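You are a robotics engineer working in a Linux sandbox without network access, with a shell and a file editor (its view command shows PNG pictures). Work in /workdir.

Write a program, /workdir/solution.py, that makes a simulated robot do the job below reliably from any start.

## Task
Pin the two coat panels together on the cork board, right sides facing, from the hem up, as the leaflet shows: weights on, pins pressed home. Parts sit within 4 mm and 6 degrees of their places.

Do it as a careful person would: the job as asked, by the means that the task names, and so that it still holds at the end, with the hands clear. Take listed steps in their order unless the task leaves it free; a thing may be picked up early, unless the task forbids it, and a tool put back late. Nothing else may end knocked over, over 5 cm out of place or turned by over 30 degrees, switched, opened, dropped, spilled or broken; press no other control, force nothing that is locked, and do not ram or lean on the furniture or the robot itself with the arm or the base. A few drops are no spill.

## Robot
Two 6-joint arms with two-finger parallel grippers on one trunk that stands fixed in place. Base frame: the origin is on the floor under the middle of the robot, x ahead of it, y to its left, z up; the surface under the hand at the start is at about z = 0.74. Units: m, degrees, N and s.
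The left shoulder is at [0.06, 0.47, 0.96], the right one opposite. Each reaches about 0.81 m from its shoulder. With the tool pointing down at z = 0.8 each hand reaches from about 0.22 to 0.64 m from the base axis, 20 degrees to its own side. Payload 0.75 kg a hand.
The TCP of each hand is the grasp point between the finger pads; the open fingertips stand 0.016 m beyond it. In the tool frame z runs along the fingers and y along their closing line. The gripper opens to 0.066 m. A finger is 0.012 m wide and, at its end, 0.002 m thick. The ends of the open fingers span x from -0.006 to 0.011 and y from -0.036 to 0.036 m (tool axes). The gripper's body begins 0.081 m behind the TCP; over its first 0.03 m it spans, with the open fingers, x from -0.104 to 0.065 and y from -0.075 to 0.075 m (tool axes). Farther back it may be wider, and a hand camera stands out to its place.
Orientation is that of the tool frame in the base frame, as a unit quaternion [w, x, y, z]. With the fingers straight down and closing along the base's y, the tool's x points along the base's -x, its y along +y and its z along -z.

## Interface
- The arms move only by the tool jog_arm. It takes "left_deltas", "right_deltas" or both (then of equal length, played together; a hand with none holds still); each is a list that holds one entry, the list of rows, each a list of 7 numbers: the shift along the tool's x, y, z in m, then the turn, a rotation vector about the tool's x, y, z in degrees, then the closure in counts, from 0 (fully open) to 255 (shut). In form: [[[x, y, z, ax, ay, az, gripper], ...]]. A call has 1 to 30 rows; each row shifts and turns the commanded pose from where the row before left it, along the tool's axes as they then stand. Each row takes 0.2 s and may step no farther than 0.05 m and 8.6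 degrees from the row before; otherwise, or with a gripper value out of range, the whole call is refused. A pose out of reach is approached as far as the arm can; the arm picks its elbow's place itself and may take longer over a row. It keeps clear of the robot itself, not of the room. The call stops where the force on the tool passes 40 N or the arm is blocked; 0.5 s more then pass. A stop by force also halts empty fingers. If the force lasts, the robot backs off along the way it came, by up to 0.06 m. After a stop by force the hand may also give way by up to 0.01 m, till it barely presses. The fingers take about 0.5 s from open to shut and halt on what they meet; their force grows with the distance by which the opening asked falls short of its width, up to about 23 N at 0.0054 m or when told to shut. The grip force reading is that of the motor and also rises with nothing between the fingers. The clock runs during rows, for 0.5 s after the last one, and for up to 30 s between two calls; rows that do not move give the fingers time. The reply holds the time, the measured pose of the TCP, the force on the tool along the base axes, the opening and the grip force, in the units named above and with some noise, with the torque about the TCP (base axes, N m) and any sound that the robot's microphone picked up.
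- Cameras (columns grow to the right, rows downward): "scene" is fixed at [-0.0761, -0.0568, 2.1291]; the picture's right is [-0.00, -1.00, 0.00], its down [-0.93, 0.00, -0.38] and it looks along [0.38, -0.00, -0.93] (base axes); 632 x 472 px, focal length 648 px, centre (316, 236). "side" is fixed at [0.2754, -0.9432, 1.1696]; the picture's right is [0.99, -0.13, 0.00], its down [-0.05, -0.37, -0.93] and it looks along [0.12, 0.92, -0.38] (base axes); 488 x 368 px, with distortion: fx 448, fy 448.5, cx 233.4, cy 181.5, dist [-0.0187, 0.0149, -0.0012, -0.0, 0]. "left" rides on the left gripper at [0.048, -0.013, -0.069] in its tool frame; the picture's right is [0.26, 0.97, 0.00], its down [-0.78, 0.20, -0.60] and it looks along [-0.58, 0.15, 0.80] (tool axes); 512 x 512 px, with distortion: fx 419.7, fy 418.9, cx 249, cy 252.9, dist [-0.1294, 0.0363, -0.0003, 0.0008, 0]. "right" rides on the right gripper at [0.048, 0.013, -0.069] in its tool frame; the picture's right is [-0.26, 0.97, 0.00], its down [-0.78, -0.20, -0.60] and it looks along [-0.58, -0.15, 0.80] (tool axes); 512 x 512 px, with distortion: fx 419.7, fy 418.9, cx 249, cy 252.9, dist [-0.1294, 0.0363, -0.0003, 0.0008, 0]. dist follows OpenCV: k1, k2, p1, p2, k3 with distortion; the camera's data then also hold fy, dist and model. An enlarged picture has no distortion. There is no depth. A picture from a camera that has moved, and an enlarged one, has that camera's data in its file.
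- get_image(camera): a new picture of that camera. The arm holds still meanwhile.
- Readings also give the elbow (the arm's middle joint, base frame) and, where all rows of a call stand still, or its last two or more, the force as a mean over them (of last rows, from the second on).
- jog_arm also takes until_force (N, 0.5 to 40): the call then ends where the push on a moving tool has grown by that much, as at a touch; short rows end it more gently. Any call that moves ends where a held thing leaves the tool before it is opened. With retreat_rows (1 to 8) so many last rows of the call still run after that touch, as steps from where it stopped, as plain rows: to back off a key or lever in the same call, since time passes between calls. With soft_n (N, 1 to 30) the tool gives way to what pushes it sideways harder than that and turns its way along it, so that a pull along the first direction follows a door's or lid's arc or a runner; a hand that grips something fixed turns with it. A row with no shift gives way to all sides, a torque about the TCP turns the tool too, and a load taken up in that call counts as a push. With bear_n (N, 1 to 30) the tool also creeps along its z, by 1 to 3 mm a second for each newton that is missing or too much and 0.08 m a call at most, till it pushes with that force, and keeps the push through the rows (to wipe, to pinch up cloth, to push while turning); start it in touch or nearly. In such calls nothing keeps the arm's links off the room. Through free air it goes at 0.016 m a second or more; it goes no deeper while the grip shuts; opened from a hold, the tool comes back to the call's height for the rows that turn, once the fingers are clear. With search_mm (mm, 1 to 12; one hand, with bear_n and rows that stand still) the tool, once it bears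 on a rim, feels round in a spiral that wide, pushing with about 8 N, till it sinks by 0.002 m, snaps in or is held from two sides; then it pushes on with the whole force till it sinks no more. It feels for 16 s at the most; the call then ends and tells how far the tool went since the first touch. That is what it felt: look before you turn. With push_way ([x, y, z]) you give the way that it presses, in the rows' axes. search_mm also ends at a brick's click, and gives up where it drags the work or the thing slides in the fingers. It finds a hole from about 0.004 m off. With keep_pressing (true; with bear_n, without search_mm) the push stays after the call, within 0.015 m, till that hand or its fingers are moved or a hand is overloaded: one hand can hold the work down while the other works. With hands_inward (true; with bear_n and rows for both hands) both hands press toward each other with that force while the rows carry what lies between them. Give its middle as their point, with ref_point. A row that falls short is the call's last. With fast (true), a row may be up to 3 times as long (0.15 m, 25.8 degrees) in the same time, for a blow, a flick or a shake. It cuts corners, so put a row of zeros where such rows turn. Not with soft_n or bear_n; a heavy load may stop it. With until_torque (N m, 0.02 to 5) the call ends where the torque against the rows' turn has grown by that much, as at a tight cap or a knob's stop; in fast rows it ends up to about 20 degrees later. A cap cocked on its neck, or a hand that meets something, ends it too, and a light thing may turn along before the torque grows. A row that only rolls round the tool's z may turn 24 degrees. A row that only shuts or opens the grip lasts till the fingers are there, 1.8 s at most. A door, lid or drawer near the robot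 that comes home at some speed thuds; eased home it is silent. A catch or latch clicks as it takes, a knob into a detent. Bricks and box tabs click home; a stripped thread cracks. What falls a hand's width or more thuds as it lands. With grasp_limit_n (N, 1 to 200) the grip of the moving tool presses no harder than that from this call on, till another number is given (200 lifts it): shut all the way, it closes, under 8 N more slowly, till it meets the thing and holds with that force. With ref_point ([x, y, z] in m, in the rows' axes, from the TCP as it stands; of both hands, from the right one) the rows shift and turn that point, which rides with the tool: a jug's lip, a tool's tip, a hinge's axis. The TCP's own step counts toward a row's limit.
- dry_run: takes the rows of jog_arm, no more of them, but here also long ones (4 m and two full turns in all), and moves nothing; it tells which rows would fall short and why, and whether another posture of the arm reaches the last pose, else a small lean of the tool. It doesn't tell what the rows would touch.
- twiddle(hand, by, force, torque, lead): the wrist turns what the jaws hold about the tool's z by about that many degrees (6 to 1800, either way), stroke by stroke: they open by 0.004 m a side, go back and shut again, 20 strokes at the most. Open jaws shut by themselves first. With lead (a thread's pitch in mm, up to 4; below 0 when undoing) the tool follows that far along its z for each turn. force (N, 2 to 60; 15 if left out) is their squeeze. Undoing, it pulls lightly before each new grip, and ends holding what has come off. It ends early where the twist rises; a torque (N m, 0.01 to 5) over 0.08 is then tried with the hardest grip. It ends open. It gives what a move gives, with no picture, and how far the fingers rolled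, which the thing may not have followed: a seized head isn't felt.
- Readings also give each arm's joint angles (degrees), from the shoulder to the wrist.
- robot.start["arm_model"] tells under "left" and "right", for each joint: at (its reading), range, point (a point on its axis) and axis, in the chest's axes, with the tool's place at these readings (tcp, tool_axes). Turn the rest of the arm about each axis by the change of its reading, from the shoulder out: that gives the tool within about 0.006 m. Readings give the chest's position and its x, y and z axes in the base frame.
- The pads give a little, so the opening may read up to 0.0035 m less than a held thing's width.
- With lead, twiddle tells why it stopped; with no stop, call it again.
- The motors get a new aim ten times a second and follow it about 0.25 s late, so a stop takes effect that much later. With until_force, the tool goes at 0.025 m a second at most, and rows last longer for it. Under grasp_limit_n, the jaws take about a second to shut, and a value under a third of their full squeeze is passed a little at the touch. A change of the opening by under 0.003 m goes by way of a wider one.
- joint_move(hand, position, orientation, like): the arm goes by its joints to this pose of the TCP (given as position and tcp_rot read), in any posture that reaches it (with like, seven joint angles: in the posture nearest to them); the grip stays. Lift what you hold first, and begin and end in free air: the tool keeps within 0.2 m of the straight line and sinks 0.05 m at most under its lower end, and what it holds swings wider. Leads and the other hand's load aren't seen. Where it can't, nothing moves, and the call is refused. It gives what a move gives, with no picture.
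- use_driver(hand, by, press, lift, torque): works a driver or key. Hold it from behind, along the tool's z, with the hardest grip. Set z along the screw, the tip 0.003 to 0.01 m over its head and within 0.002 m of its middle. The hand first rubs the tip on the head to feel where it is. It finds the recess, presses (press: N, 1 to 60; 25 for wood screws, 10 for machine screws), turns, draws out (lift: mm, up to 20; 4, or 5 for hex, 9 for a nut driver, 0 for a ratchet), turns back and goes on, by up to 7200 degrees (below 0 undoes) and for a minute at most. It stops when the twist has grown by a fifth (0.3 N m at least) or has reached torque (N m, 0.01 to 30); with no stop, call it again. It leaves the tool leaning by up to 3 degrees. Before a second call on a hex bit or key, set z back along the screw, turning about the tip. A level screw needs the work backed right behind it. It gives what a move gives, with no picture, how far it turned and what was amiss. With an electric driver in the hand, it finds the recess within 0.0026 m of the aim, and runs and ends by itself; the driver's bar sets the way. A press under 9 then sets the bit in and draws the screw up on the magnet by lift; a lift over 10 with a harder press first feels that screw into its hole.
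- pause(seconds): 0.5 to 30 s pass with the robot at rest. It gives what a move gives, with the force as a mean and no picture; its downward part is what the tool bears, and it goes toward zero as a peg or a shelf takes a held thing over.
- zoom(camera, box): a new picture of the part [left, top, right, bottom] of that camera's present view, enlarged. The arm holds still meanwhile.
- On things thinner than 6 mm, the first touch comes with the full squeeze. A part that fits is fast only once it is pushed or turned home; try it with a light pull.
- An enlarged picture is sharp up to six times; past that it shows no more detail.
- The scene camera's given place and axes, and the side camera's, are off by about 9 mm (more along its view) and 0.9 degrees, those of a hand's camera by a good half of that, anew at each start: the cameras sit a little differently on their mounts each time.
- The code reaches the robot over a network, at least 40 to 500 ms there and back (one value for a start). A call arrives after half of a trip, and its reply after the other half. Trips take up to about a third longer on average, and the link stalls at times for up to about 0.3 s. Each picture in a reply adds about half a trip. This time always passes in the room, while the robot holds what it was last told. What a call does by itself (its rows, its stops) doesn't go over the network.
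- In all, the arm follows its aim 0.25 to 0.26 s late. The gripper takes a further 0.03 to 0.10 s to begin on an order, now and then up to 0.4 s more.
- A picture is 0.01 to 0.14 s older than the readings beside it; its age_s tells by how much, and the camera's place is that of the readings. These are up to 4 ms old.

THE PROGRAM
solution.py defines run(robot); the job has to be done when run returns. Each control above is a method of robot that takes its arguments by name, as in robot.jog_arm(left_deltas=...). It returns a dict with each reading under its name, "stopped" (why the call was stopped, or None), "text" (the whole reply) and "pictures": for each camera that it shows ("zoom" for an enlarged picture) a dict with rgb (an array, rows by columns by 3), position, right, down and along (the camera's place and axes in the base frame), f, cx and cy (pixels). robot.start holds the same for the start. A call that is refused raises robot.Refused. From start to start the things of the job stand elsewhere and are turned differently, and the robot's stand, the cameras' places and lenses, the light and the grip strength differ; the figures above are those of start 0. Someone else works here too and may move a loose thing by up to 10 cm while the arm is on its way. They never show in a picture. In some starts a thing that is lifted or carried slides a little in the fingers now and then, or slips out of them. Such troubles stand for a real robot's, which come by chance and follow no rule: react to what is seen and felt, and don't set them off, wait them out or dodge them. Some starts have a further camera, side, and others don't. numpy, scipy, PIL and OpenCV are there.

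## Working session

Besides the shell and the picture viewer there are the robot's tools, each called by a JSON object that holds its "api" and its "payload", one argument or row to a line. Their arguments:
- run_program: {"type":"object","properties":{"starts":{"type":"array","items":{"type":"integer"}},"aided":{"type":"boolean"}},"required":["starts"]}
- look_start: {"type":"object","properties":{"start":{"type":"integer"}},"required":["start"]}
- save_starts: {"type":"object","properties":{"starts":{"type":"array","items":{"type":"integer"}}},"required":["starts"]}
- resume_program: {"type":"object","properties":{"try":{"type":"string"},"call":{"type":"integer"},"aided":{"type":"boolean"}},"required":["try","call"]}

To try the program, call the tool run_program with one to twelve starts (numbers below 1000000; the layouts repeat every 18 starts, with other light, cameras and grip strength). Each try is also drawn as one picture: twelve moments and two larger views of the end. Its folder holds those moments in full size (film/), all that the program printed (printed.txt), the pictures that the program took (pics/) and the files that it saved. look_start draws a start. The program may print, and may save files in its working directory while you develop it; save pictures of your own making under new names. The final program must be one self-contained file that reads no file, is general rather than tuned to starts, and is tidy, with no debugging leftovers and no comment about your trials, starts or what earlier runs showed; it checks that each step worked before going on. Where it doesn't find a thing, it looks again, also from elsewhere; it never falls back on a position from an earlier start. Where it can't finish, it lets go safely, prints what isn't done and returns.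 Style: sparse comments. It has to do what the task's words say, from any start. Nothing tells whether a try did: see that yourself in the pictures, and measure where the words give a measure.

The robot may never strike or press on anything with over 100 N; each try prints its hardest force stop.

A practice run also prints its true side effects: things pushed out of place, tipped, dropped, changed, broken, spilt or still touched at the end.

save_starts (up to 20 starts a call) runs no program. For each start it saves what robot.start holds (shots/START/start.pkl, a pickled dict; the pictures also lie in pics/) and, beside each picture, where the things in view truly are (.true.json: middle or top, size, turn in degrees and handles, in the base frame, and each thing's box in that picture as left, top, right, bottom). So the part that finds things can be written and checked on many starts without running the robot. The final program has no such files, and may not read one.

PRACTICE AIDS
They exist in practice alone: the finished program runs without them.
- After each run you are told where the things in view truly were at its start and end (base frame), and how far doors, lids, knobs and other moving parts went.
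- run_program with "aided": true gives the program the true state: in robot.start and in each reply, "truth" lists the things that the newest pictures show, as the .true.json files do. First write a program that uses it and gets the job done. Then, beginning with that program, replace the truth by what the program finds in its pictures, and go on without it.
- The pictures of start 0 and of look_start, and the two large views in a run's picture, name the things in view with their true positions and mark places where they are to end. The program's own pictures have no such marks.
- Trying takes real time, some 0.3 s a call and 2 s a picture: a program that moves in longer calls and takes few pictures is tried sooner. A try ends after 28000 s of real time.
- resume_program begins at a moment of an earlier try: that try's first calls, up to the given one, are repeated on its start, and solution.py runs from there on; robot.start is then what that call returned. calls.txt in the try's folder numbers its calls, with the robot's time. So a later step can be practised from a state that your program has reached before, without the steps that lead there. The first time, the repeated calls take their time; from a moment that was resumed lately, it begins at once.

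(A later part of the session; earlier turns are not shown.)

```bash
cd /workdir && cat src/g_panels.py
```

```text
    def misplacement(self, panel):
        """How far the panel's holes have to move."""
        return apply(self.board @ panel.seat, HOLES) - apply(panel.pose, HOLES)

    def locate_panel(self, views, panel):
        room, best = self.room(panel, self.narrow, *self.placed, *self.loose), (None, 0.45)
        enough = 0.75 - 0.02 * len(self.placed)
        for guesses in ([panel.pose] * (panel.pose is not None), None):
            for pose in find_panel(views, panel) if guesses is None else guesses:
                for _ in range(2):
                    pose, share = retrace(views, panel.outline, room.resting(panel, pose), ON_TABLE, enough)
                log(panel.name, share, show(inv(self.board @ panel.seat) @ pose))  # DBG
                best = max(best, (pose, share), key=lambda found: found[1])
                if share > enough:
                    panel.pose = pose
                    return
        panel.pose = best[0]
        if panel.pose is None:
            raise Failure(f"the {panel.name} is not in sight")

    def check_panels(self, panels):
        """Looks at the board and at panels from above."""
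        self.only()
        views = self.overhead.look(np.concatenate([apply(self.board, DOTS), *(p.corners(0.01) for p in panels)]))
        self.locate_board(views)
        for panel in panels[::-1]:
            self.locate_panel(views, panel)

    def glance(self, view, panel, sigma):
        """Corrects a panel's pose with a picture from a hand."""
        case('glance', [view], self.room(), panel, sigma)  # DBG
        pose, share = retrace([view], panel.outline, panel.pose, sigma)
        for slide in DRAWS[-200:] * sigma * (2.5, 0.6, 0.8, 0.5, 0.8, 0.6):
            if share < 0.72:
                found = trace([view], panel.outline, panel.pose @ twisted(np.eye(4), slide), sigma, mm(2.4, 1.5, 1))
                pose, share = found if found[1] > share + 0.05 else (pose, share)
        log('glance', share, show(inv(panel.pose) @ pose))  # DBG
        overlay(view, apply(pose, np.r_[walk(panel.polygon, .005)[0], HOLES]), 'glance')  # DBG
        if share < 0.45:
            raise Failure(f"the {panel.name} is not where it was")
        panel.pose = pose

    def picks(self, arm, panel, depths):
        """Ways to pick a panel up, best first: (cost, place, width, tool pose on it)."""
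        room, options = self.room(panel), []
        for depth in depths:
            for cost, x, width, hold in panel.grasps(np.sign(panel.pose[2, 2]), depth):
                cost += arm.access(panel.pose @ hold, RISE)[0] + (depths[0] - depth) / 0.003
                if np.isfinite(cost):
                    cost += crowding(room, panel.pose @ hold, min(width + 0.01, FULL_OPENING))
                    options.append((cost, x, width, hold))
        return ranked(options)

    def laying(self, arm, panel, hold):
        """(cost, pose) of the place nearest to its seat where a held panel can be laid down.

        The fingertips stand out under the panel, so it slopes; else its hem would pass over the rail.
        """
        hem = np.array([HEM, 0, -THICK / 2])
        along, _, height = min(apply(hold, TIP_CORNERS) - hem, key=Z.dot)
        sloping = placing(hem, hem - 0.003 * Z, spin(Y * (min(height, 0) - 0.004) / along))
        places = [(y, self.board @ shifted(panel.seat @ sloping, y * Y)) for y in mm(3.5, 10, 18, 26, 34, 44, 52, 64, 80)]
        return min(((y / 0.01 + (y / 0.04) ** 4 + arm.access(place @ hold, RISE)[0], place) for y, place in places),
                   key=lambda option: option[0])

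    def clasp(self, arm, panel, width, hold):
        """Closes a hand on a panel's edges."""
        arm.glide(panel.pose @ hold, step=0.004)
        armstate(arm, panel.pose @ hold)  # DBG
        if abs(arm.grip(width - 0.008, 4) - width) > 0.004:
            raise Failure(f"the {arm.name} hand missed the {panel.name}")
        hold = inv(panel.pose) @ arm.pose
        arm.load = apply(inv(hold), walk(panel.polygon, 0.02)[0])
        return hold

    def in_hand(self, arm, panel, hold):
        """Checks how a panel sits in the hand."""
        view = arm.photo()
        panel.pose = arm.pose @ inv(hold)
        self.glance(view, panel, (0.003, 0.002, 0.002, 0.03, 0.05, 0.03))
        return inv(panel.pose) @ arm.pose

    def grip_panel(self, arm, panel, width, hold):
        self.only(arm)
        arm.grip(min(width + 0.01, FULL_OPENING))
        self.approach(arm, panel.pose @ hold)
        arm.glide(shifted(panel.pose @ hold, 0.014 * Z))
        self.glance(arm.photo(), panel, (0.002, 0.002, 0.0005, 0.005, 0.005, 0.02))
        hold = self.clasp(arm, panel, width, hold)
        arm.berth = arm.pose
        return hold

    def take_panel(self, arm, panel, width, hold):
        hold = self.grip_panel(arm, panel, width, hold)
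        arm.glide(shifted(arm.pose, RISE), step=0.008)
        return self.in_hand(arm, panel, hold)

    def leave_panel(self, arm, panel, hold, place):
        """Slides a held panel to a place, till its hem meets the rail, and lets go."""
        goal = aim = place @ shifted(hold, OVERRUN)
        for _ in range(3):
            arm.glide(aim, step=0.002, free=False)
            armstate(arm, goal)  # DBG
            panel.pose = arm.pose @ inv(hold)
            if (apply(inv(place) @ panel.pose, HOLES) - HOLES < OVERRUN / 2 + mm(0.3, 1, 9)).all():
                break
            aim = twisted(aim, 0.5 * twist_between(arm.pose, goal) * (1, 1, 0, 0, 0, 1))
        log('   let go at', show(inv(place) @ panel.pose))  # DBG
        arm.rest()
        self.let_go(arm, 0.012)

    def put_panel(self, arm, panel, hold):
        def beside():
            return shifted(place @ hold, self.board[:3, :3] @ mm(5, 1.5, 0))

        place, = cheapest([self.laying(arm, panel, hold)], f"lay the {panel.name} down")
        self.approach(arm, beside(), panel)
        arm.glide(shifted(beside(), HOVER))
        hold = self.in_hand(arm, panel, hold)
        place, = cheapest([self.laying(arm, panel, hold)], f"lay the {panel.name} down")
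        arm.glide(shifted(beside(), HOVER / 2), beside(), step=0.004, free=False)
        armstate(arm, beside())  # DBG
        self.leave_panel(arm, panel, hold, place)

    def carry_panel(self, panel):
        options = [(cost + self.laying(arm, panel, hold)[0], arm, width, hold)
                   for arm in self.arms for cost, _, width, hold in self.picks(arm, panel, mm(5, 1.3))]
        arm, width, hold = cheapest(options, f"carry the {panel.name}")
        log('carry', arm.name, width, show(hold))  # DBG
        self.put_panel(arm, panel, self.take_panel(arm, panel, width, hold))

    def shift_panel(self, panel):
        """Slides a panel to its seat by its edges, if a hand can get hold of them."""
        seat = self.board @ panel.seat
        for _, arm, width, hold in ranked((cost + arm.access(seat @ hold, RISE)[0], arm, width, hold) for arm in self.arms
                                          for cost, _, width, hold in self.picks(arm, panel, mm(1))):
            log('shift', arm.name, width, show(hold))  # DBG
            self.leave_panel(arm, panel, self.grip_panel(arm, panel, width, hold), seat)
            return True
        return False

    def meeting(self, giver, taker, held, wanted):
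        """(cost, pose) of the best place in the air to pass a panel from hand to hand."""
        middle = (giver.stand[:3, 3] + taker.stand[:3, 3]) / 2
        poses = [frame(middle + (ahead, 0, 0), rot(Z, yaw) @ rot(X, 90 * giver.side))
                 for ahead in (0.32, 0.37, 0.42) for yaw in (-15, 0, 15)]
        return min(((giver.access(pose @ held, -0.03 * pose[:3, 2])[0] + taker.access(pose @ wanted, 0.03 * pose[:3, 2])[0],
                     pose) for pose in poses), key=lambda option: option[0])

    def turn_panel(self, panel):
        """Turns a panel over by passing it from hand to hand, and lays it down."""
        options = []
        for giver, taker in (self.arms, self.arms[::-1]):
            first = self.picks(giver, panel, mm(8, 1.3))[:20]
            second = ranked((cost + self.laying(taker, panel, hold)[0], x, width, hold)
                            for cost, x, width, hold in panel.grasps(1, 0.0045) if first)
            pairs = ranked((a[0] + b[0], a[2:], b[2:]) for a in first for b in second if abs(a[1] - b[1]) > 0.035)
            for cost, a, b in pairs[:20]:
                effort, pose = self.meeting(giver, taker, a[1], b[1])
                options.append((cost + effort, giver, taker, a, b, pose))
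        giver, taker, first, (width, hold), pose = cheapest(options, f"turn the {panel.name} over")
        log('turn', giver.name, show(first[1]), show(hold), show(pose))  # DBG
        held, across = self.take_panel(giver, panel, *first), pose[:3, 2]
        taker.grip(min(width + 0.016, FULL_OPENING))
        self.approach(giver, pose @ held, panel, rise=-0.01 * across)
        giver.glide(pose @ held)
        self.approach(taker, pose @ hold, panel, rise=0.09 * across)
        held = self.in_hand(giver, panel, held)
        taker.glide(panel.pose @ shifted(hold, 0.014 * Z))
        self.glance(taker.photo(), panel, (0.002, 0.002, 0.002, 0.02, 0.02, 0.02))
        hold = self.clasp(taker, panel, width, hold)
        taker.berth = self.laying(taker, panel, hold)[1] @ shifted(hold, mm(4, 4, 2))
        giver.release(FULL_OPENING)
        giver.glide(shifted(giver.pose, -0.08 * across))
        self.park(giver)
        self.put_panel(taker, panel, self.in_hand(taker, panel, hold))

    def pushes(self, panel):
        """Pushes on the panel's edge, best first: (error left, point, direction, distance)."""
        holes, middle = apply(panel.pose, HOLES), apply(panel.pose, panel.centre)
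        wanted, options = lift(self.misplacement(panel) + self.board[:3, :3] @ OVERRUN / 3).ravel(), []
        points, normals = walk(panel.polygon, 0.006)
        straight = (np.roll(normals, 1, 0) * np.roll(normals, -1, 0)).sum(1) > 0.9
        for point, normal in zip(apply(panel.pose, points[straight]), normals[straight] @ panel.pose[:3, :3].T):
            for slant in (-20, -10, 0, 10, 20):
                way = rot(Z, slant) @ unit(lift(-normal))
                turning = np.cross(point - middle, way)[2] / GYRATION ** 2 * Z
                effect = (way + np.cross(turning, holes - middle)).ravel()
                amount = min(effect @ wanted / (effect @ effect), 0.045, 0.15 / max(norm(turning), 1e-6))
                if amount > 0:
                    stroke = amount * (way + np.cross(turning, point - middle))
                    options.append((norm(wanted - amount * effect) / norm(wanted), point, unit(stroke), norm(stroke), normal))
        return ranked(options)

    def push_panel(self, panel):
        """Nudges a panel toward its seat with the shut fingertips, if there is a push that helps."""
        room, options = self.room(panel), []
        for left, point, way, distance, normal in self.pushes(panel)[:80]:
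            if left > 0.7 or options and 10 * left + 0.5 > options[0][0]:
                break
            for arm, tilt, turn in product(self.arms, (0, 25, 40, 50), (-30, 0, 30)):
                pose = reaching(point, lean(arm.bearing(point) + turn, tilt), THICK / 2)
                toe = apply(pose, FINGER_END) - point
                low, high = (min(toe[toe[:, 2] < height], key=normal.dot) for height in (0, THICK / 2))
                pose = shifted(pose, -lift(low + high) / 2)
                start, end = shifted(pose, -0.005 * way), shifted(pose, distance * way)
                cost = 10 * left + ((low - high) @ normal / 0.001) ** 2 + max(arm.access(p, RISE)[0] for p in (start, end))
                if np.isfinite(cost):
                    cost += max(crowding(room, p, 0) for p in (start, end))
                    options = ranked(options + [(cost, arm, start, end, way)])
        if not options:
            return False
        _, arm, start, end, way = options[0]
        log('push', arm.name, apply(start, TIP) * 1000, apply(end, TIP) * 1000, angle(end[:3, 2], -Z))  # DBG
        self.only(arm)
        arm.grip(0)
        self.approach(arm, start)
        arm.glide(shifted(start, -0.003 * Z), step=0.008, free=False)
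        armstate(arm, start)  # DBG
        aim = shifted(end, -0.003 * Z)
        for _ in range(4):
            arm.glide(aim, step=0.003, free=False)
            armstate(arm, end)  # DBG
            short = (apply(end, TIP) - apply(arm.pose, TIP)) @ way
            if short < 0.0003:
                break
            aim = shifted(aim, min(short, 0.001) * way)
        arm.glide(shifted(end, 0.006 * Z - 0.004 * way), shifted(end, RISE - 0.004 * way))
        panel.pose = shifted(panel.pose, (end - start)[:3, 3] - 0.005 * way)
        return True

    def arrange(self, panels, tolerances, first_hole=0):
        """Brings panels to their seats, looking after each move; returns how far off their holes remain."""
        def error(panel):
            return norm(self.misplacement(panel)[first_hole:]).max()

        for tolerance in tolerances:
            for _, panel in ranked((-error(panel), panel) for panel in panels if error(panel) > tolerance):
                astray = error(panel) > 0.055 or abs(self.misplacement(panel)[:, 2]).max() > 0.0025
                if panel.pose[2, 2] < 0 and not self.placed:
                    self.turn_panel(panel)
                elif astray and not self.placed:
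                    self.carry_panel(panel)
                elif not (self.push_panel(panel) or self.shift_panel(panel)):
                    continue
                self.check_panels(panels)
                break
        return max(map(error, panels))

    def lies_flat(self, panel):
        """Whether a panel lies flat, not on the rail or a stop, as a hand's camera shows against the cork."""
        targets = apply(panel.pose, HOLES[3:5])
        options = ranked((strain(q) + arm.doubt_at(q) / 0.001 + angle(arm.camera_at(q)[:3, 2], -Z) / 20, arm, q)
                         for arm in self.arms for q in self.viewpoints(arm, targets))
        for _, arm, q in options[:3]:
            self.only(arm)
            arm.grip(FULL_OPENING)
            self.travel(arm, q)
            if fix := self.fix(arm):
                case('flat', fix[:1], self.room(), panel)  # DBG
                pose, share = retrace(fix[:1], panel.outline, panel.pose, (0.001, 0.001, 0.003, 0.04, 0.02, 0.005), 0.9)
                log('flat', share, show(inv(panel.pose) @ pose), apply(inv(self.board @ panel.seat) @ pose, HOLES)[::2, 2] * 1000); truth(self)  # DBG
                if share > 0.6:
                    return apply(inv(self.board @ panel.seat) @ pose, HOLES)[:, 2].max() < 0.002
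        return True

    def lay_panel(self, index):
        panel = self.panels[index]
        if self.arrange(self.panels[:index + 1], mm(3, 0.9, 0.9, 0.9, 1, 1.1, 1.2, 1.4, 1.6, 1.8)) > 0.0025:
            raise Failure(f"the {panel.name} does not come to its place")
        if not self.lies_flat(panel):
            self.carry_panel(panel)
            raise Failure(f"the {panel.name} did not lie flat")
```

```bash
cd /workdir && cat src/d_vision.py
```

```text
# ---------------------------------------------------------------- seeing

TEXEL = 0.0005
DRAWS = np.r_[np.zeros((1, 6)), np.random.default_rng(0).normal(size=(400, 6)) * np.linspace(0.2, 1.2, 400)[:, None]]
ON_TABLE = np.array([0.02, 0.02, 1e-5, 1e-5, 1e-5, 0.2])


def plane(low, high, step, z):
    xs, ys = (np.arange(a, b + step / 2, step) for a, b in zip(low[:2], high[:2]))
    return lift(np.stack(np.meshgrid(xs, ys, indexing="ij"), -1), z)


def mosaic(views, points):
    """The colours of a raster of points as the views show them, and where any does."""
    total, weight = np.zeros(points.shape, np.float32), np.zeros(points.shape[:2], np.float32)
    step = norm(points[0, 1] - points[0, 0])
    for view in views:
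        rows, columns = np.nonzero(view.shows(view.project(points[::8, ::8]), -30))
        if len(rows):
            part = tuple(slice(max(8 * i.min() - 8, 0), 8 * i.max() + 9) for i in (rows, columns))
            pixels = view.project(points[part])
            w = np.clip(np.minimum(pixels, view.size - 1 - pixels).min(-1), 0, 40) * view.clear(pixels)
            smooth = blur(view.rgb, max(0.3, 0.4 * step / view.pixel_size(points[part]).min()))
            total[part] += sample(smooth, pixels) * w[..., None]
            weight[part] += w
    return total / np.maximum(weight, 1e-6)[..., None], weight > 0


def excerpt(views, spot, half, step=0.0004):
    """One small view of a spot, pieced together from enlarged pictures of the same camera."""
    pose = views[0].pose
    local = apply(inv(pose), spot)
    rgb, seen = mosaic(views, apply(pose, plane(local - half, local + half, step, local[2]).transpose(1, 0, 2)))
    cx, cy = (half - local[:2]) / step + 0.5
    view = View(dict(zip(("right", "down", "along", "position"), pose[:3].T), rgb=rgb, f=local[2] / step, cx=cx, cy=cy))
    view.mask = seen.astype(np.float32)
    return view


def detail(rgb, mask, limit):
    """Fine contrast, free of lighting, within a mask."""
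    mask = cv2.erode(mask.astype(np.uint8), np.ones((5, 5))).astype(np.float32)
    level = np.log(rgb.mean(2) + 8) * mask
    fine, coarse = (blur(level, s) / (blur(mask, s) + 1e-4) for s in (0.8, 4))
    return np.clip(fine - coarse, -limit, limit) * mask, mask


class Pattern:
    """A flat texture whose patches can be found again in pictures."""

    def __init__(self, texture, cells, green):
        self.texture, self.green = texture, green
        self.cells = np.array([(i, j) for i in cells[0] for j in cells[1]])
        self.places = lift(self.cells * TEXEL)

    def match(self, view, pose, reach, least=0.45, half=16):
        """The patches that were found, and their pixels."""
        world = apply(pose, lift(self.cells * TEXEL))
        steepness = np.maximum(unit(view.pose[:3, 3] - world)[:, 2], 1e-3)
        chosen = np.nonzero(view.clear(view.project(world)) & (view.pixel_size(world) / steepness < 0.0016))[0]
        found, places, r = [], [], int(reach / TEXEL)
        if len(chosen):
            low, high = self.cells[chosen].min(0) - r - half, self.cells[chosen].max(0) + r + half
            rgb, mask = mosaic([view], apply(pose, plane(low * TEXEL, high * TEXEL, TEXEL, 0)))
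            if self.green:
                mask &= greenness(blur(rgb, 1.5)) > 0.025
            image, mask = detail(rgb, mask, 0.06 if self.green else 0.25)
            for k in chosen:
                (i, j), (a, b) = self.cells[k] - low, self.cells[k] + np.array(self.texture.shape) // 2
                if mask[i - half:i + half, j - half:j + half].mean() < 0.75:
                    continue
                score = cv2.matchTemplate(image[i - r - half:i + r + half + 1, j - r - half:j + r + half + 1],
                                          self.texture[a - half:a + half + 1, b - half:b + half + 1],
                                          cv2.TM_CCOEFF_NORMED)
                u, v = np.unravel_index(score.argmax(), score.shape)
                if score[u, v] > least and 0 < min(u, v) and max(u, v) < 2 * r:
                    found.append(k)
                    places.append(self.cells[k] - r + peaks(np.array([score[:, v], score[u]]))[0])
        return np.array(found, int), view.project(apply(pose, lift(np.reshape(places, (-1, 2)) * TEXEL)))


def grid_pattern():
    n, (a, b) = round(GRID / TEXEL), np.round(MAT[2] / TEXEL).astype(int)
    lines = np.zeros((2 * a + 1, 2 * b + 1), np.float32)
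    lines[n:-n:n, n:-n] = lines[n:-n, n:-n:n] = 1
    return Pattern(blur(lines, 1) - blur(lines, 4), (range(n - a, a, n), range(n - b, b, n)), True)


def cork_pattern(views, board):
    rgb, seen = mosaic(views, apply(board, plane(BOARD[0], BOARD[2], TEXEL, 0)))
    return Pattern(detail(rgb, seen, 0.25)[0], (range(-260, 313, 38), range(-170, 171, 34)), False)


def camera_from(sightings, guess, prior, sigma):
    """A camera's pose from (view, points, pixels); also the inlier count and covariance."""
    def residuals(x):
        return np.concatenate([(v.project(p, twisted(prior, x)) - px).ravel() for v, p, px in sightings]) / 0.4

    x, misfit, covariance = fit(residuals, twist_between(prior, guess), sigma)
    return twisted(prior, x), int((norm(misfit.reshape(-1, 2)) < 3).sum()), covariance


def consistent(view, points, pixels):
    """Which matches on one plane agree with each other."""
    if len(points) < 8:
        return np.zeros(len(points), bool)
    seen = view.ground(pixels, points[0, 2])
    inliers = cv2.findHomography(points[:, :2] * 1000, seen[:, :2] * 1000, cv2.RANSAC, 1.0)[1]
    return np.zeros(len(points), bool) if inliers is None else inliers.ravel() > 0


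def find_shape(likeness, points, polygon, yaws, border=0.008):
    """Best (score, pose) of a polygon on a raster that is 1 on the thing and 0 off it."""
    step = norm(points[0, 1] - points[0, 0])
    n = int((norm(polygon).max() + border) / step) + 2
    padded = cv2.copyMakeBorder(likeness.astype(np.float32), n, n, n, n, cv2.BORDER_CONSTANT, value=0)
    best = -1, None
    for yaw in yaws:
        shape = np.zeros((2 * n + 1, 2 * n + 1), np.float32)
        corners = (polygon @ rot(Z, yaw)[:2, :2].T / step + n)[:, ::-1]
        cv2.fillPoly(shape, [np.round(corners * 16).astype(np.int32)], 1, shift=4)
        ring = cv2.dilate(shape, np.ones((3, 3)), iterations=int(border / step)) - shape
        score = cv2.matchTemplate(padded, shape / shape.sum() - 0.6 * ring / ring.sum(), cv2.TM_CCORR)
        at = np.unravel_index(score.argmax(), score.shape)
        if score[at] > best[0]:
            best = score[at], frame(points[at], rot(Z, yaw))
    return best


def edges(view, points, normals, tangents, reach):
    """Going outward across an outline: the first clear edge's pixel, its normal, and if there is one."""
    middle = view.project(points)
    along = view.project(points + tangents) - middle
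    across = unit(np.c_[along[:, 1], -along[:, 0]])
    scale = ((view.project(points + 1e-4 * normals) - middle) * across).sum(1) / 1e-4
    across *= np.sign(scale)[:, None]
    span = np.maximum(abs(scale) * reach, 2.5)
    steps = np.arange(-np.ceil(span.max()) - 2, np.ceil(span.max()) + 2.1, 0.5)
    lines = middle[:, None] + across[:, None] * steps[:, None]
    colours = np.mean([sample(view.soft, lines + k * along[:, None]) for k in np.linspace(-1, 1, 7)], 0)
    strength = norm(np.gradient(colours, axis=1)) * 2 / (colours.mean(2) + 40)
    strength[abs(steps) > span[:, None] + 1] = 0
    inner = strength[:, 1:-1]
    crest = (inner >= strength[:, :-2]) & (inner > strength[:, 2:]) & (abs(steps[1:-1]) <= span[:, None])
    crest &= inner > np.maximum(0.4 * (inner * crest).max(1, keepdims=True), 0.035)
    first = crest.argmax(1)
    offset = steps[first] + 0.5 * peaks(strength[np.arange(len(first))[:, None], first[:, None] + np.arange(3)])[0]
    pixels = middle + across * offset[:, None]
    return pixels, across, crest.any(1) & view.clear(pixels)


def trace(views, outline, pose, sigma, reaches, prior=None):
    """Fits a thing's outline to the edges in the views, with doubts sigma along its own axes.

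    Returns the pose and the share of the visible outline that fits.
    """
    prior = pose if prior is None else prior
    x = twist_between(np.eye(4), inv(prior) @ pose)
    for reach in reaches:
        found, visible = [], 0
        for view in views:
            points, normals, tangents, slack = outline(apply(inv(pose), view.pose[:3, 3]), reach, pose)
            keep = view.clear(view.project(apply(pose, points)))
            if keep.sum() > 2:
                world, turn = apply(pose, points[keep]), pose[:3, :3].T
                pixels, across, good = edges(view, world, normals[keep] @ turn, tangents[keep] @ turn, reach)
                noise = np.hypot(0.3, slack[keep] / view.pixel_size(world))
                found.append((view, points[keep][good], pixels[good], (across / noise[:, None])[good]))
                visible += keep.sum()
        if sum(len(f[1]) for f in found) < 8:
            return pose, 0.0

        def residuals(t):
            at = prior @ twisted(np.eye(4), t)
            return np.concatenate([((v.project(apply(at, p)) - px) * n).sum(1) for v, p, px, n in found])

        x, misfit, _ = fit(residuals, x, sigma, rounds=5)
        pose, share = prior @ twisted(np.eye(4), x), (abs(misfit) < 2.5).sum() / visible
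    return pose, share


def retrace(views, outline, guess, sigma, enough=0.8):
    """Traces ever more widely, then from beginnings round the guess, till the outline fits: (pose, share)."""
    spread = np.minimum(sigma, np.repeat([0.002, 0.02], 3))
    beginnings = [(guess, mm(6, 3, 1.5, 1)[skip:]) for skip in (2, 1, 0)]
    beginnings += [(guess @ twisted(np.eye(4), draw * spread), mm(2.4, 1.5, 1)) for draw in DRAWS[-16:]]
    found = []
    for pose, reaches in beginnings:
        pose, share = trace(views, outline, pose, sigma, reaches, guess)
        strayed = norm(twist_between(np.eye(4), inv(guess) @ pose) / sigma)
        found.append((share - 0.02 * strayed, pose))
        if found[-1][0] > enough:
            break
    return trace(views, outline, max(found, key=lambda f: f[0])[1], sigma, mm(1), guess)


def find_hole(view, mouth):
    """How far a hole seems to lie from its place, across the line of sight; None if it is not clear."""
    rim, inward = rims([np.zeros(3)], HOLE_RADIUS, 24)
    outline = rim, inward, 0.0002 * np.cross(Z, inward), np.full(len(rim), 0.0001)
    places = mouth + plane(mm(-4, -4), mm(4, 4), 0.00015, 0).reshape(-1, 1, 3) @ view.pose[:3, :3].T
    along = doubled(view.project(mouth + rim + outline[2]) - view.project(mouth + rim))
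    edged = -np.tensordot(sample(view.grain(0.0002 / view.pixel_size(mouth)), view.project(places + rim)), along) / len(rim)
    within, around = (np.log(sample(view.soft, view.project(places + k * rim))[..., 2] + 30).mean(1) for k in (0.6, 1.5))
    place = places[np.argmax(edged + around - within), 0]
    hole, share = trace([view], lambda *_: outline, frame(place), np.repeat([0.001, 1e-5], 3), mm(0.8, 0.4))
    ray = unit(mouth - view.pose[:3, 3])
    log('   hole', share, np.cross(ray, np.cross(hole[:3, 3] - mouth, ray)) * 1000)  # DBG
    return np.cross(ray, np.cross(hole[:3, 3] - mouth, ray)) if share > 0.6 else None


def board_outline(eye, reach, pose):
    points, normals = walk(BOARD, 0.008)
    slack = np.where(((eye - points) * normals).sum(1) > 0, 0.002, 0.0004)
    if reach < 0.0045:
        dots, inward = rims(DOTS, 0.0049, 12)
        points, normals, slack = np.r_[points, dots], np.r_[normals, -inward], np.r_[slack, [0.00015] * len(dots)]
    return points, normals, np.cross(Z, normals) * np.clip(4 * slack, 0, 0.003)[:, None], slack


class Panel:
    def __init__(self, name, polygon, face_down):
        self.name, self.polygon, self.face_down = name, polygon, face_down
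        self.seat = frame(Z * THICK * (face_down + 0.5))
        self.pose = None
        self.cover = None
        moments = cv2.moments((polygon * 1000).astype(np.float32))
        self.centre = mm(moments["m10"], moments["m01"], 0) / moments["m00"]

    def outline(self, eye, reach, pose):
        points, normals = walk(self.polygon, 0.004)
        top = np.sign(eye[2]) * THICK / 2
        wall = np.clip((unit(eye - points) * normals).sum(1), 0, 1)
        points[:, 2] = np.where(wall > 0, 0, top)
        slack = 0.00025 + wall * THICK / 2
        if reach < 0.0025:
            rim, inward = rims(HOLES, HOLE_RADIUS, 12)
            points, normals = np.r_[points, lift(rim, top)], np.r_[normals, inward]
            slack = np.r_[slack, [0.0001] * len(rim)]
        keep = np.ones(len(points), bool)
        if self.cover is not None and self.cover.pose is not None:
            keep = outside(self.cover.polygon, apply(inv(self.cover.pose) @ pose, points)) > reach + 0.001
        tangents = np.cross(Z, normals) * np.where(slack > 0.0002, 0.0018, 0.0003)[:, None]
        return points[keep], normals[keep], tangents[keep], slack[keep]

    def corners(self, margin=0.0):
        points, normals = walk(self.polygon, 0.01)
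        return apply(self.pose, points + margin * normals)

    def sides(self, x):
        """Where the two long edges are at this distance along the panel."""
        return np.array([np.interp(x, *edge.T) for edge in
                         (self.polygon[:len(SEAM_EDGE)], self.polygon[len(SEAM_EDGE):][::-1])])

    def boxes(self):
        cuts = np.linspace(self.polygon[:, 0].min(), self.polygon[:, 0].max(), 9)
        return [box(self.pose, (a, min(self.sides(a)[0], self.sides(b)[0]), -THICK / 2),
                    (b, max(self.sides(a)[1], self.sides(b)[1]), THICK / 2)) for a, b in zip(cuts, cuts[1:])]

    def grasps(self, side, depth):
        """Ways to hold the panel by its edges from one side: (cost, place, width, tool pose)."""
        flip = np.eye(3) if side > 0 else rot(X, 180)
        for x in np.arange(-0.08, 0.061, 0.02):
            edges = self.sides(x)
            slopes = np.degrees(np.arctan((self.sides(x + 0.005) - self.sides(x - 0.005)) / 0.01))
            if np.ptp(edges) < FULL_OPENING - 0.006:
                for turn in (0, 180):
                    for tilt in (-36, -20, 0, 20, 32, 42, 50):
                        rotation = lean(side * slopes.mean() + turn, tilt)
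                        tool = frame(rotation=flip) @ reaching(flip @ (x, edges.mean(), 0), rotation, depth)
                        cost = ((x - self.centre[0]) / 0.06) ** 2 + (np.ptp(slopes) / 15) ** 2 + (tilt / 60) ** 2
                        yield cost, x, np.ptp(edges), tool


class Overhead:
    """The fixed camera, set against the mat."""

    def __init__(self, rig):
        self.rig = rig
        self.lens = View(rig.robot.start["pictures"]["scene"])
        self.grid = grid_pattern()
        self.arms = []

    def picture(self, box=None):
        view = self.rig.picture("scene", box)
        view.pose = self.lens.pose
        view.hidden = [piece for arm in self.arms for piece in arm.silhouettes()]
        return view

    def look(self, points, times=5.0):
        """Enlarged pictures that together show all the points."""
        pixels = self.lens.project(np.reshape(points, (-1, 3)))
        pixels, size = pixels[self.lens.shows(pixels)], self.lens.size / times - 8

        def strips(part, axis):
            if not len(part):
                return []
            along = part[:, axis] - part[:, axis].min()
            index = (along * (along.max() // size[axis] + 1) / (along.max() + 1e-6)).astype(int)
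            return [part[index == k] for k in np.unique(index)]

        tiles = min(([tile for strip in strips(pixels, a) for tile in strips(strip, 1 - a)] for a in (0, 1)), key=len)
        return [self.picture(zoom_box(self.lens, np.r_[tile - 4, tile + 4], self.lens.size[0] / 6)) for tile in tiles]

    def find_mat(self):
        """Sets the camera against the mat; returns the mat's pose in the base frame and close views."""
        view = self.rig.picture("scene")
        points = plane((0.05, -0.85), (1.0, 0.85), 0.005, MAT_ABOVE_FLOOR)
        green = (greenness(mosaic([view], points)[0]) > 0.04).astype(np.uint8)
        green = cv2.morphologyEx(cv2.morphologyEx(green, cv2.MORPH_OPEN, np.ones((3, 3))),
                                 cv2.MORPH_CLOSE, np.ones((9, 9)))
        score, mat = find_shape(green, points, MAT, np.arange(-30, 30.1, 1), 0.016)
        if score < 0.3:
            raise Failure("the mat is not in sight")
        rim, normals = walk(MAT, 0.008)
        outline = rim, -normals, 0.003 * np.cross(Z, normals), np.full(len(rim), 0.002)
        view.soft = np.dstack([100 + 1000 * np.clip(greenness(view.soft), 0.01, 0.065)] * 3)
        sloping = trace([view], lambda *_: outline, mat, [0.02] * 6, (0.02, 0.01, 0.006))[0]
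        self.lens.pose = prior = inv(sloping) @ view.given
        views, grid = self.look(plane(*WORK_AREA, 0.005, 0), 4.0), self.grid
        for reach in (0.008, 0.004, 0.002):
            matches = [(v, *grid.match(v, np.eye(4), reach, 0.35, 18)) for v in views]
            self.lens.pose, count, _ = camera_from([(v, grid.places[k], px) for v, k, px in matches],
                                                   self.lens.pose, prior, [0.02] * 6)
            for v in views:
                v.pose = self.lens.pose
        found = np.concatenate([k for _, k, _ in matches])
        log('mat', count, len(found), show(inv(prior) @ self.lens.pose))  # DBG
        if count < max(80, 0.75 * len(found)):
            raise Failure("the mat's grid is not clear")
        # The printed lines are not quite evenly spaced.
        off = np.concatenate([v.ground(px, 0) for v, _, px in matches]) - grid.places[found]
        for axis in (0, 1):
            for line in np.unique(grid.cells[:, axis]):
                on = (grid.cells[found, axis] == line) & (norm(off) < 0.001)
                if on.sum() > 2:
                    grid.places[grid.cells[:, axis] == line, axis] += np.median(off[on, axis])
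        mat = view.given @ inv(self.lens.pose)
        return frame(lift(mat[:3, 3], MAT_ABOVE_FLOOR), rot(Z, heading(mat[:, 0]))), views


def find_board(views):
    points = plane(MAT[0] - 0.12, MAT[2] + 0.12, 0.004, CORK)
    rgb = mosaic(views, points)[0]
    cork = (greenness(rgb) < -0.09) & (rgb[..., 2] < 0.8 * rgb[..., 1])
    return find_shape(cork, points, BOARD, np.arange(-60, 61, 2))[1]


def find_panel(views, panel):
    """Rough poses of a panel, either way up, best first."""
    coarse = plane(*WORK_AREA, 0.003, CORK)
    rgb, on_mat = mosaic(views, coarse)[0], (abs(coarse[..., :2]) < MAT[2]).all(-1)
    white = np.percentile(rgb[on_mat, 2], 98.5)

    def pale(colours):
        return np.clip((colours[..., 2] / white - 0.6) / 0.25, 0, 1)

    def drab(colours):
        return (norm(unit(colours) - WRONG_SIDE) < 0.03) & (colours[..., 1] > 70)

    options = []
    for flip, colour in zip((np.eye(3), rot(X, 180)), (drab, pale) if panel.face_down else (pale, drab)):
        cloth = np.maximum(panel.polygon, (HEM_BAND if colour is pale else -1, -1)) @ flip[:2, :2]
        pose = find_shape(colour(rgb) * np.where(on_mat, 1, 0.7), coarse, cloth, np.arange(0, 360, 3))[1]
        corners = apply(pose, lift(cloth))
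        fine = plane(corners.min(0) - 0.03, corners.max(0) + 0.03, 0.001, CORK)
        score, pose = find_shape(colour(blur(mosaic(views, fine)[0], 1)), fine, cloth,
                                 heading(pose[:, 0]) + np.arange(-3, 3.1, 0.5), 0.004)
        options.append((-score, pose @ frame(rotation=flip)))
    return [pose for _, pose in ranked(options)]
```

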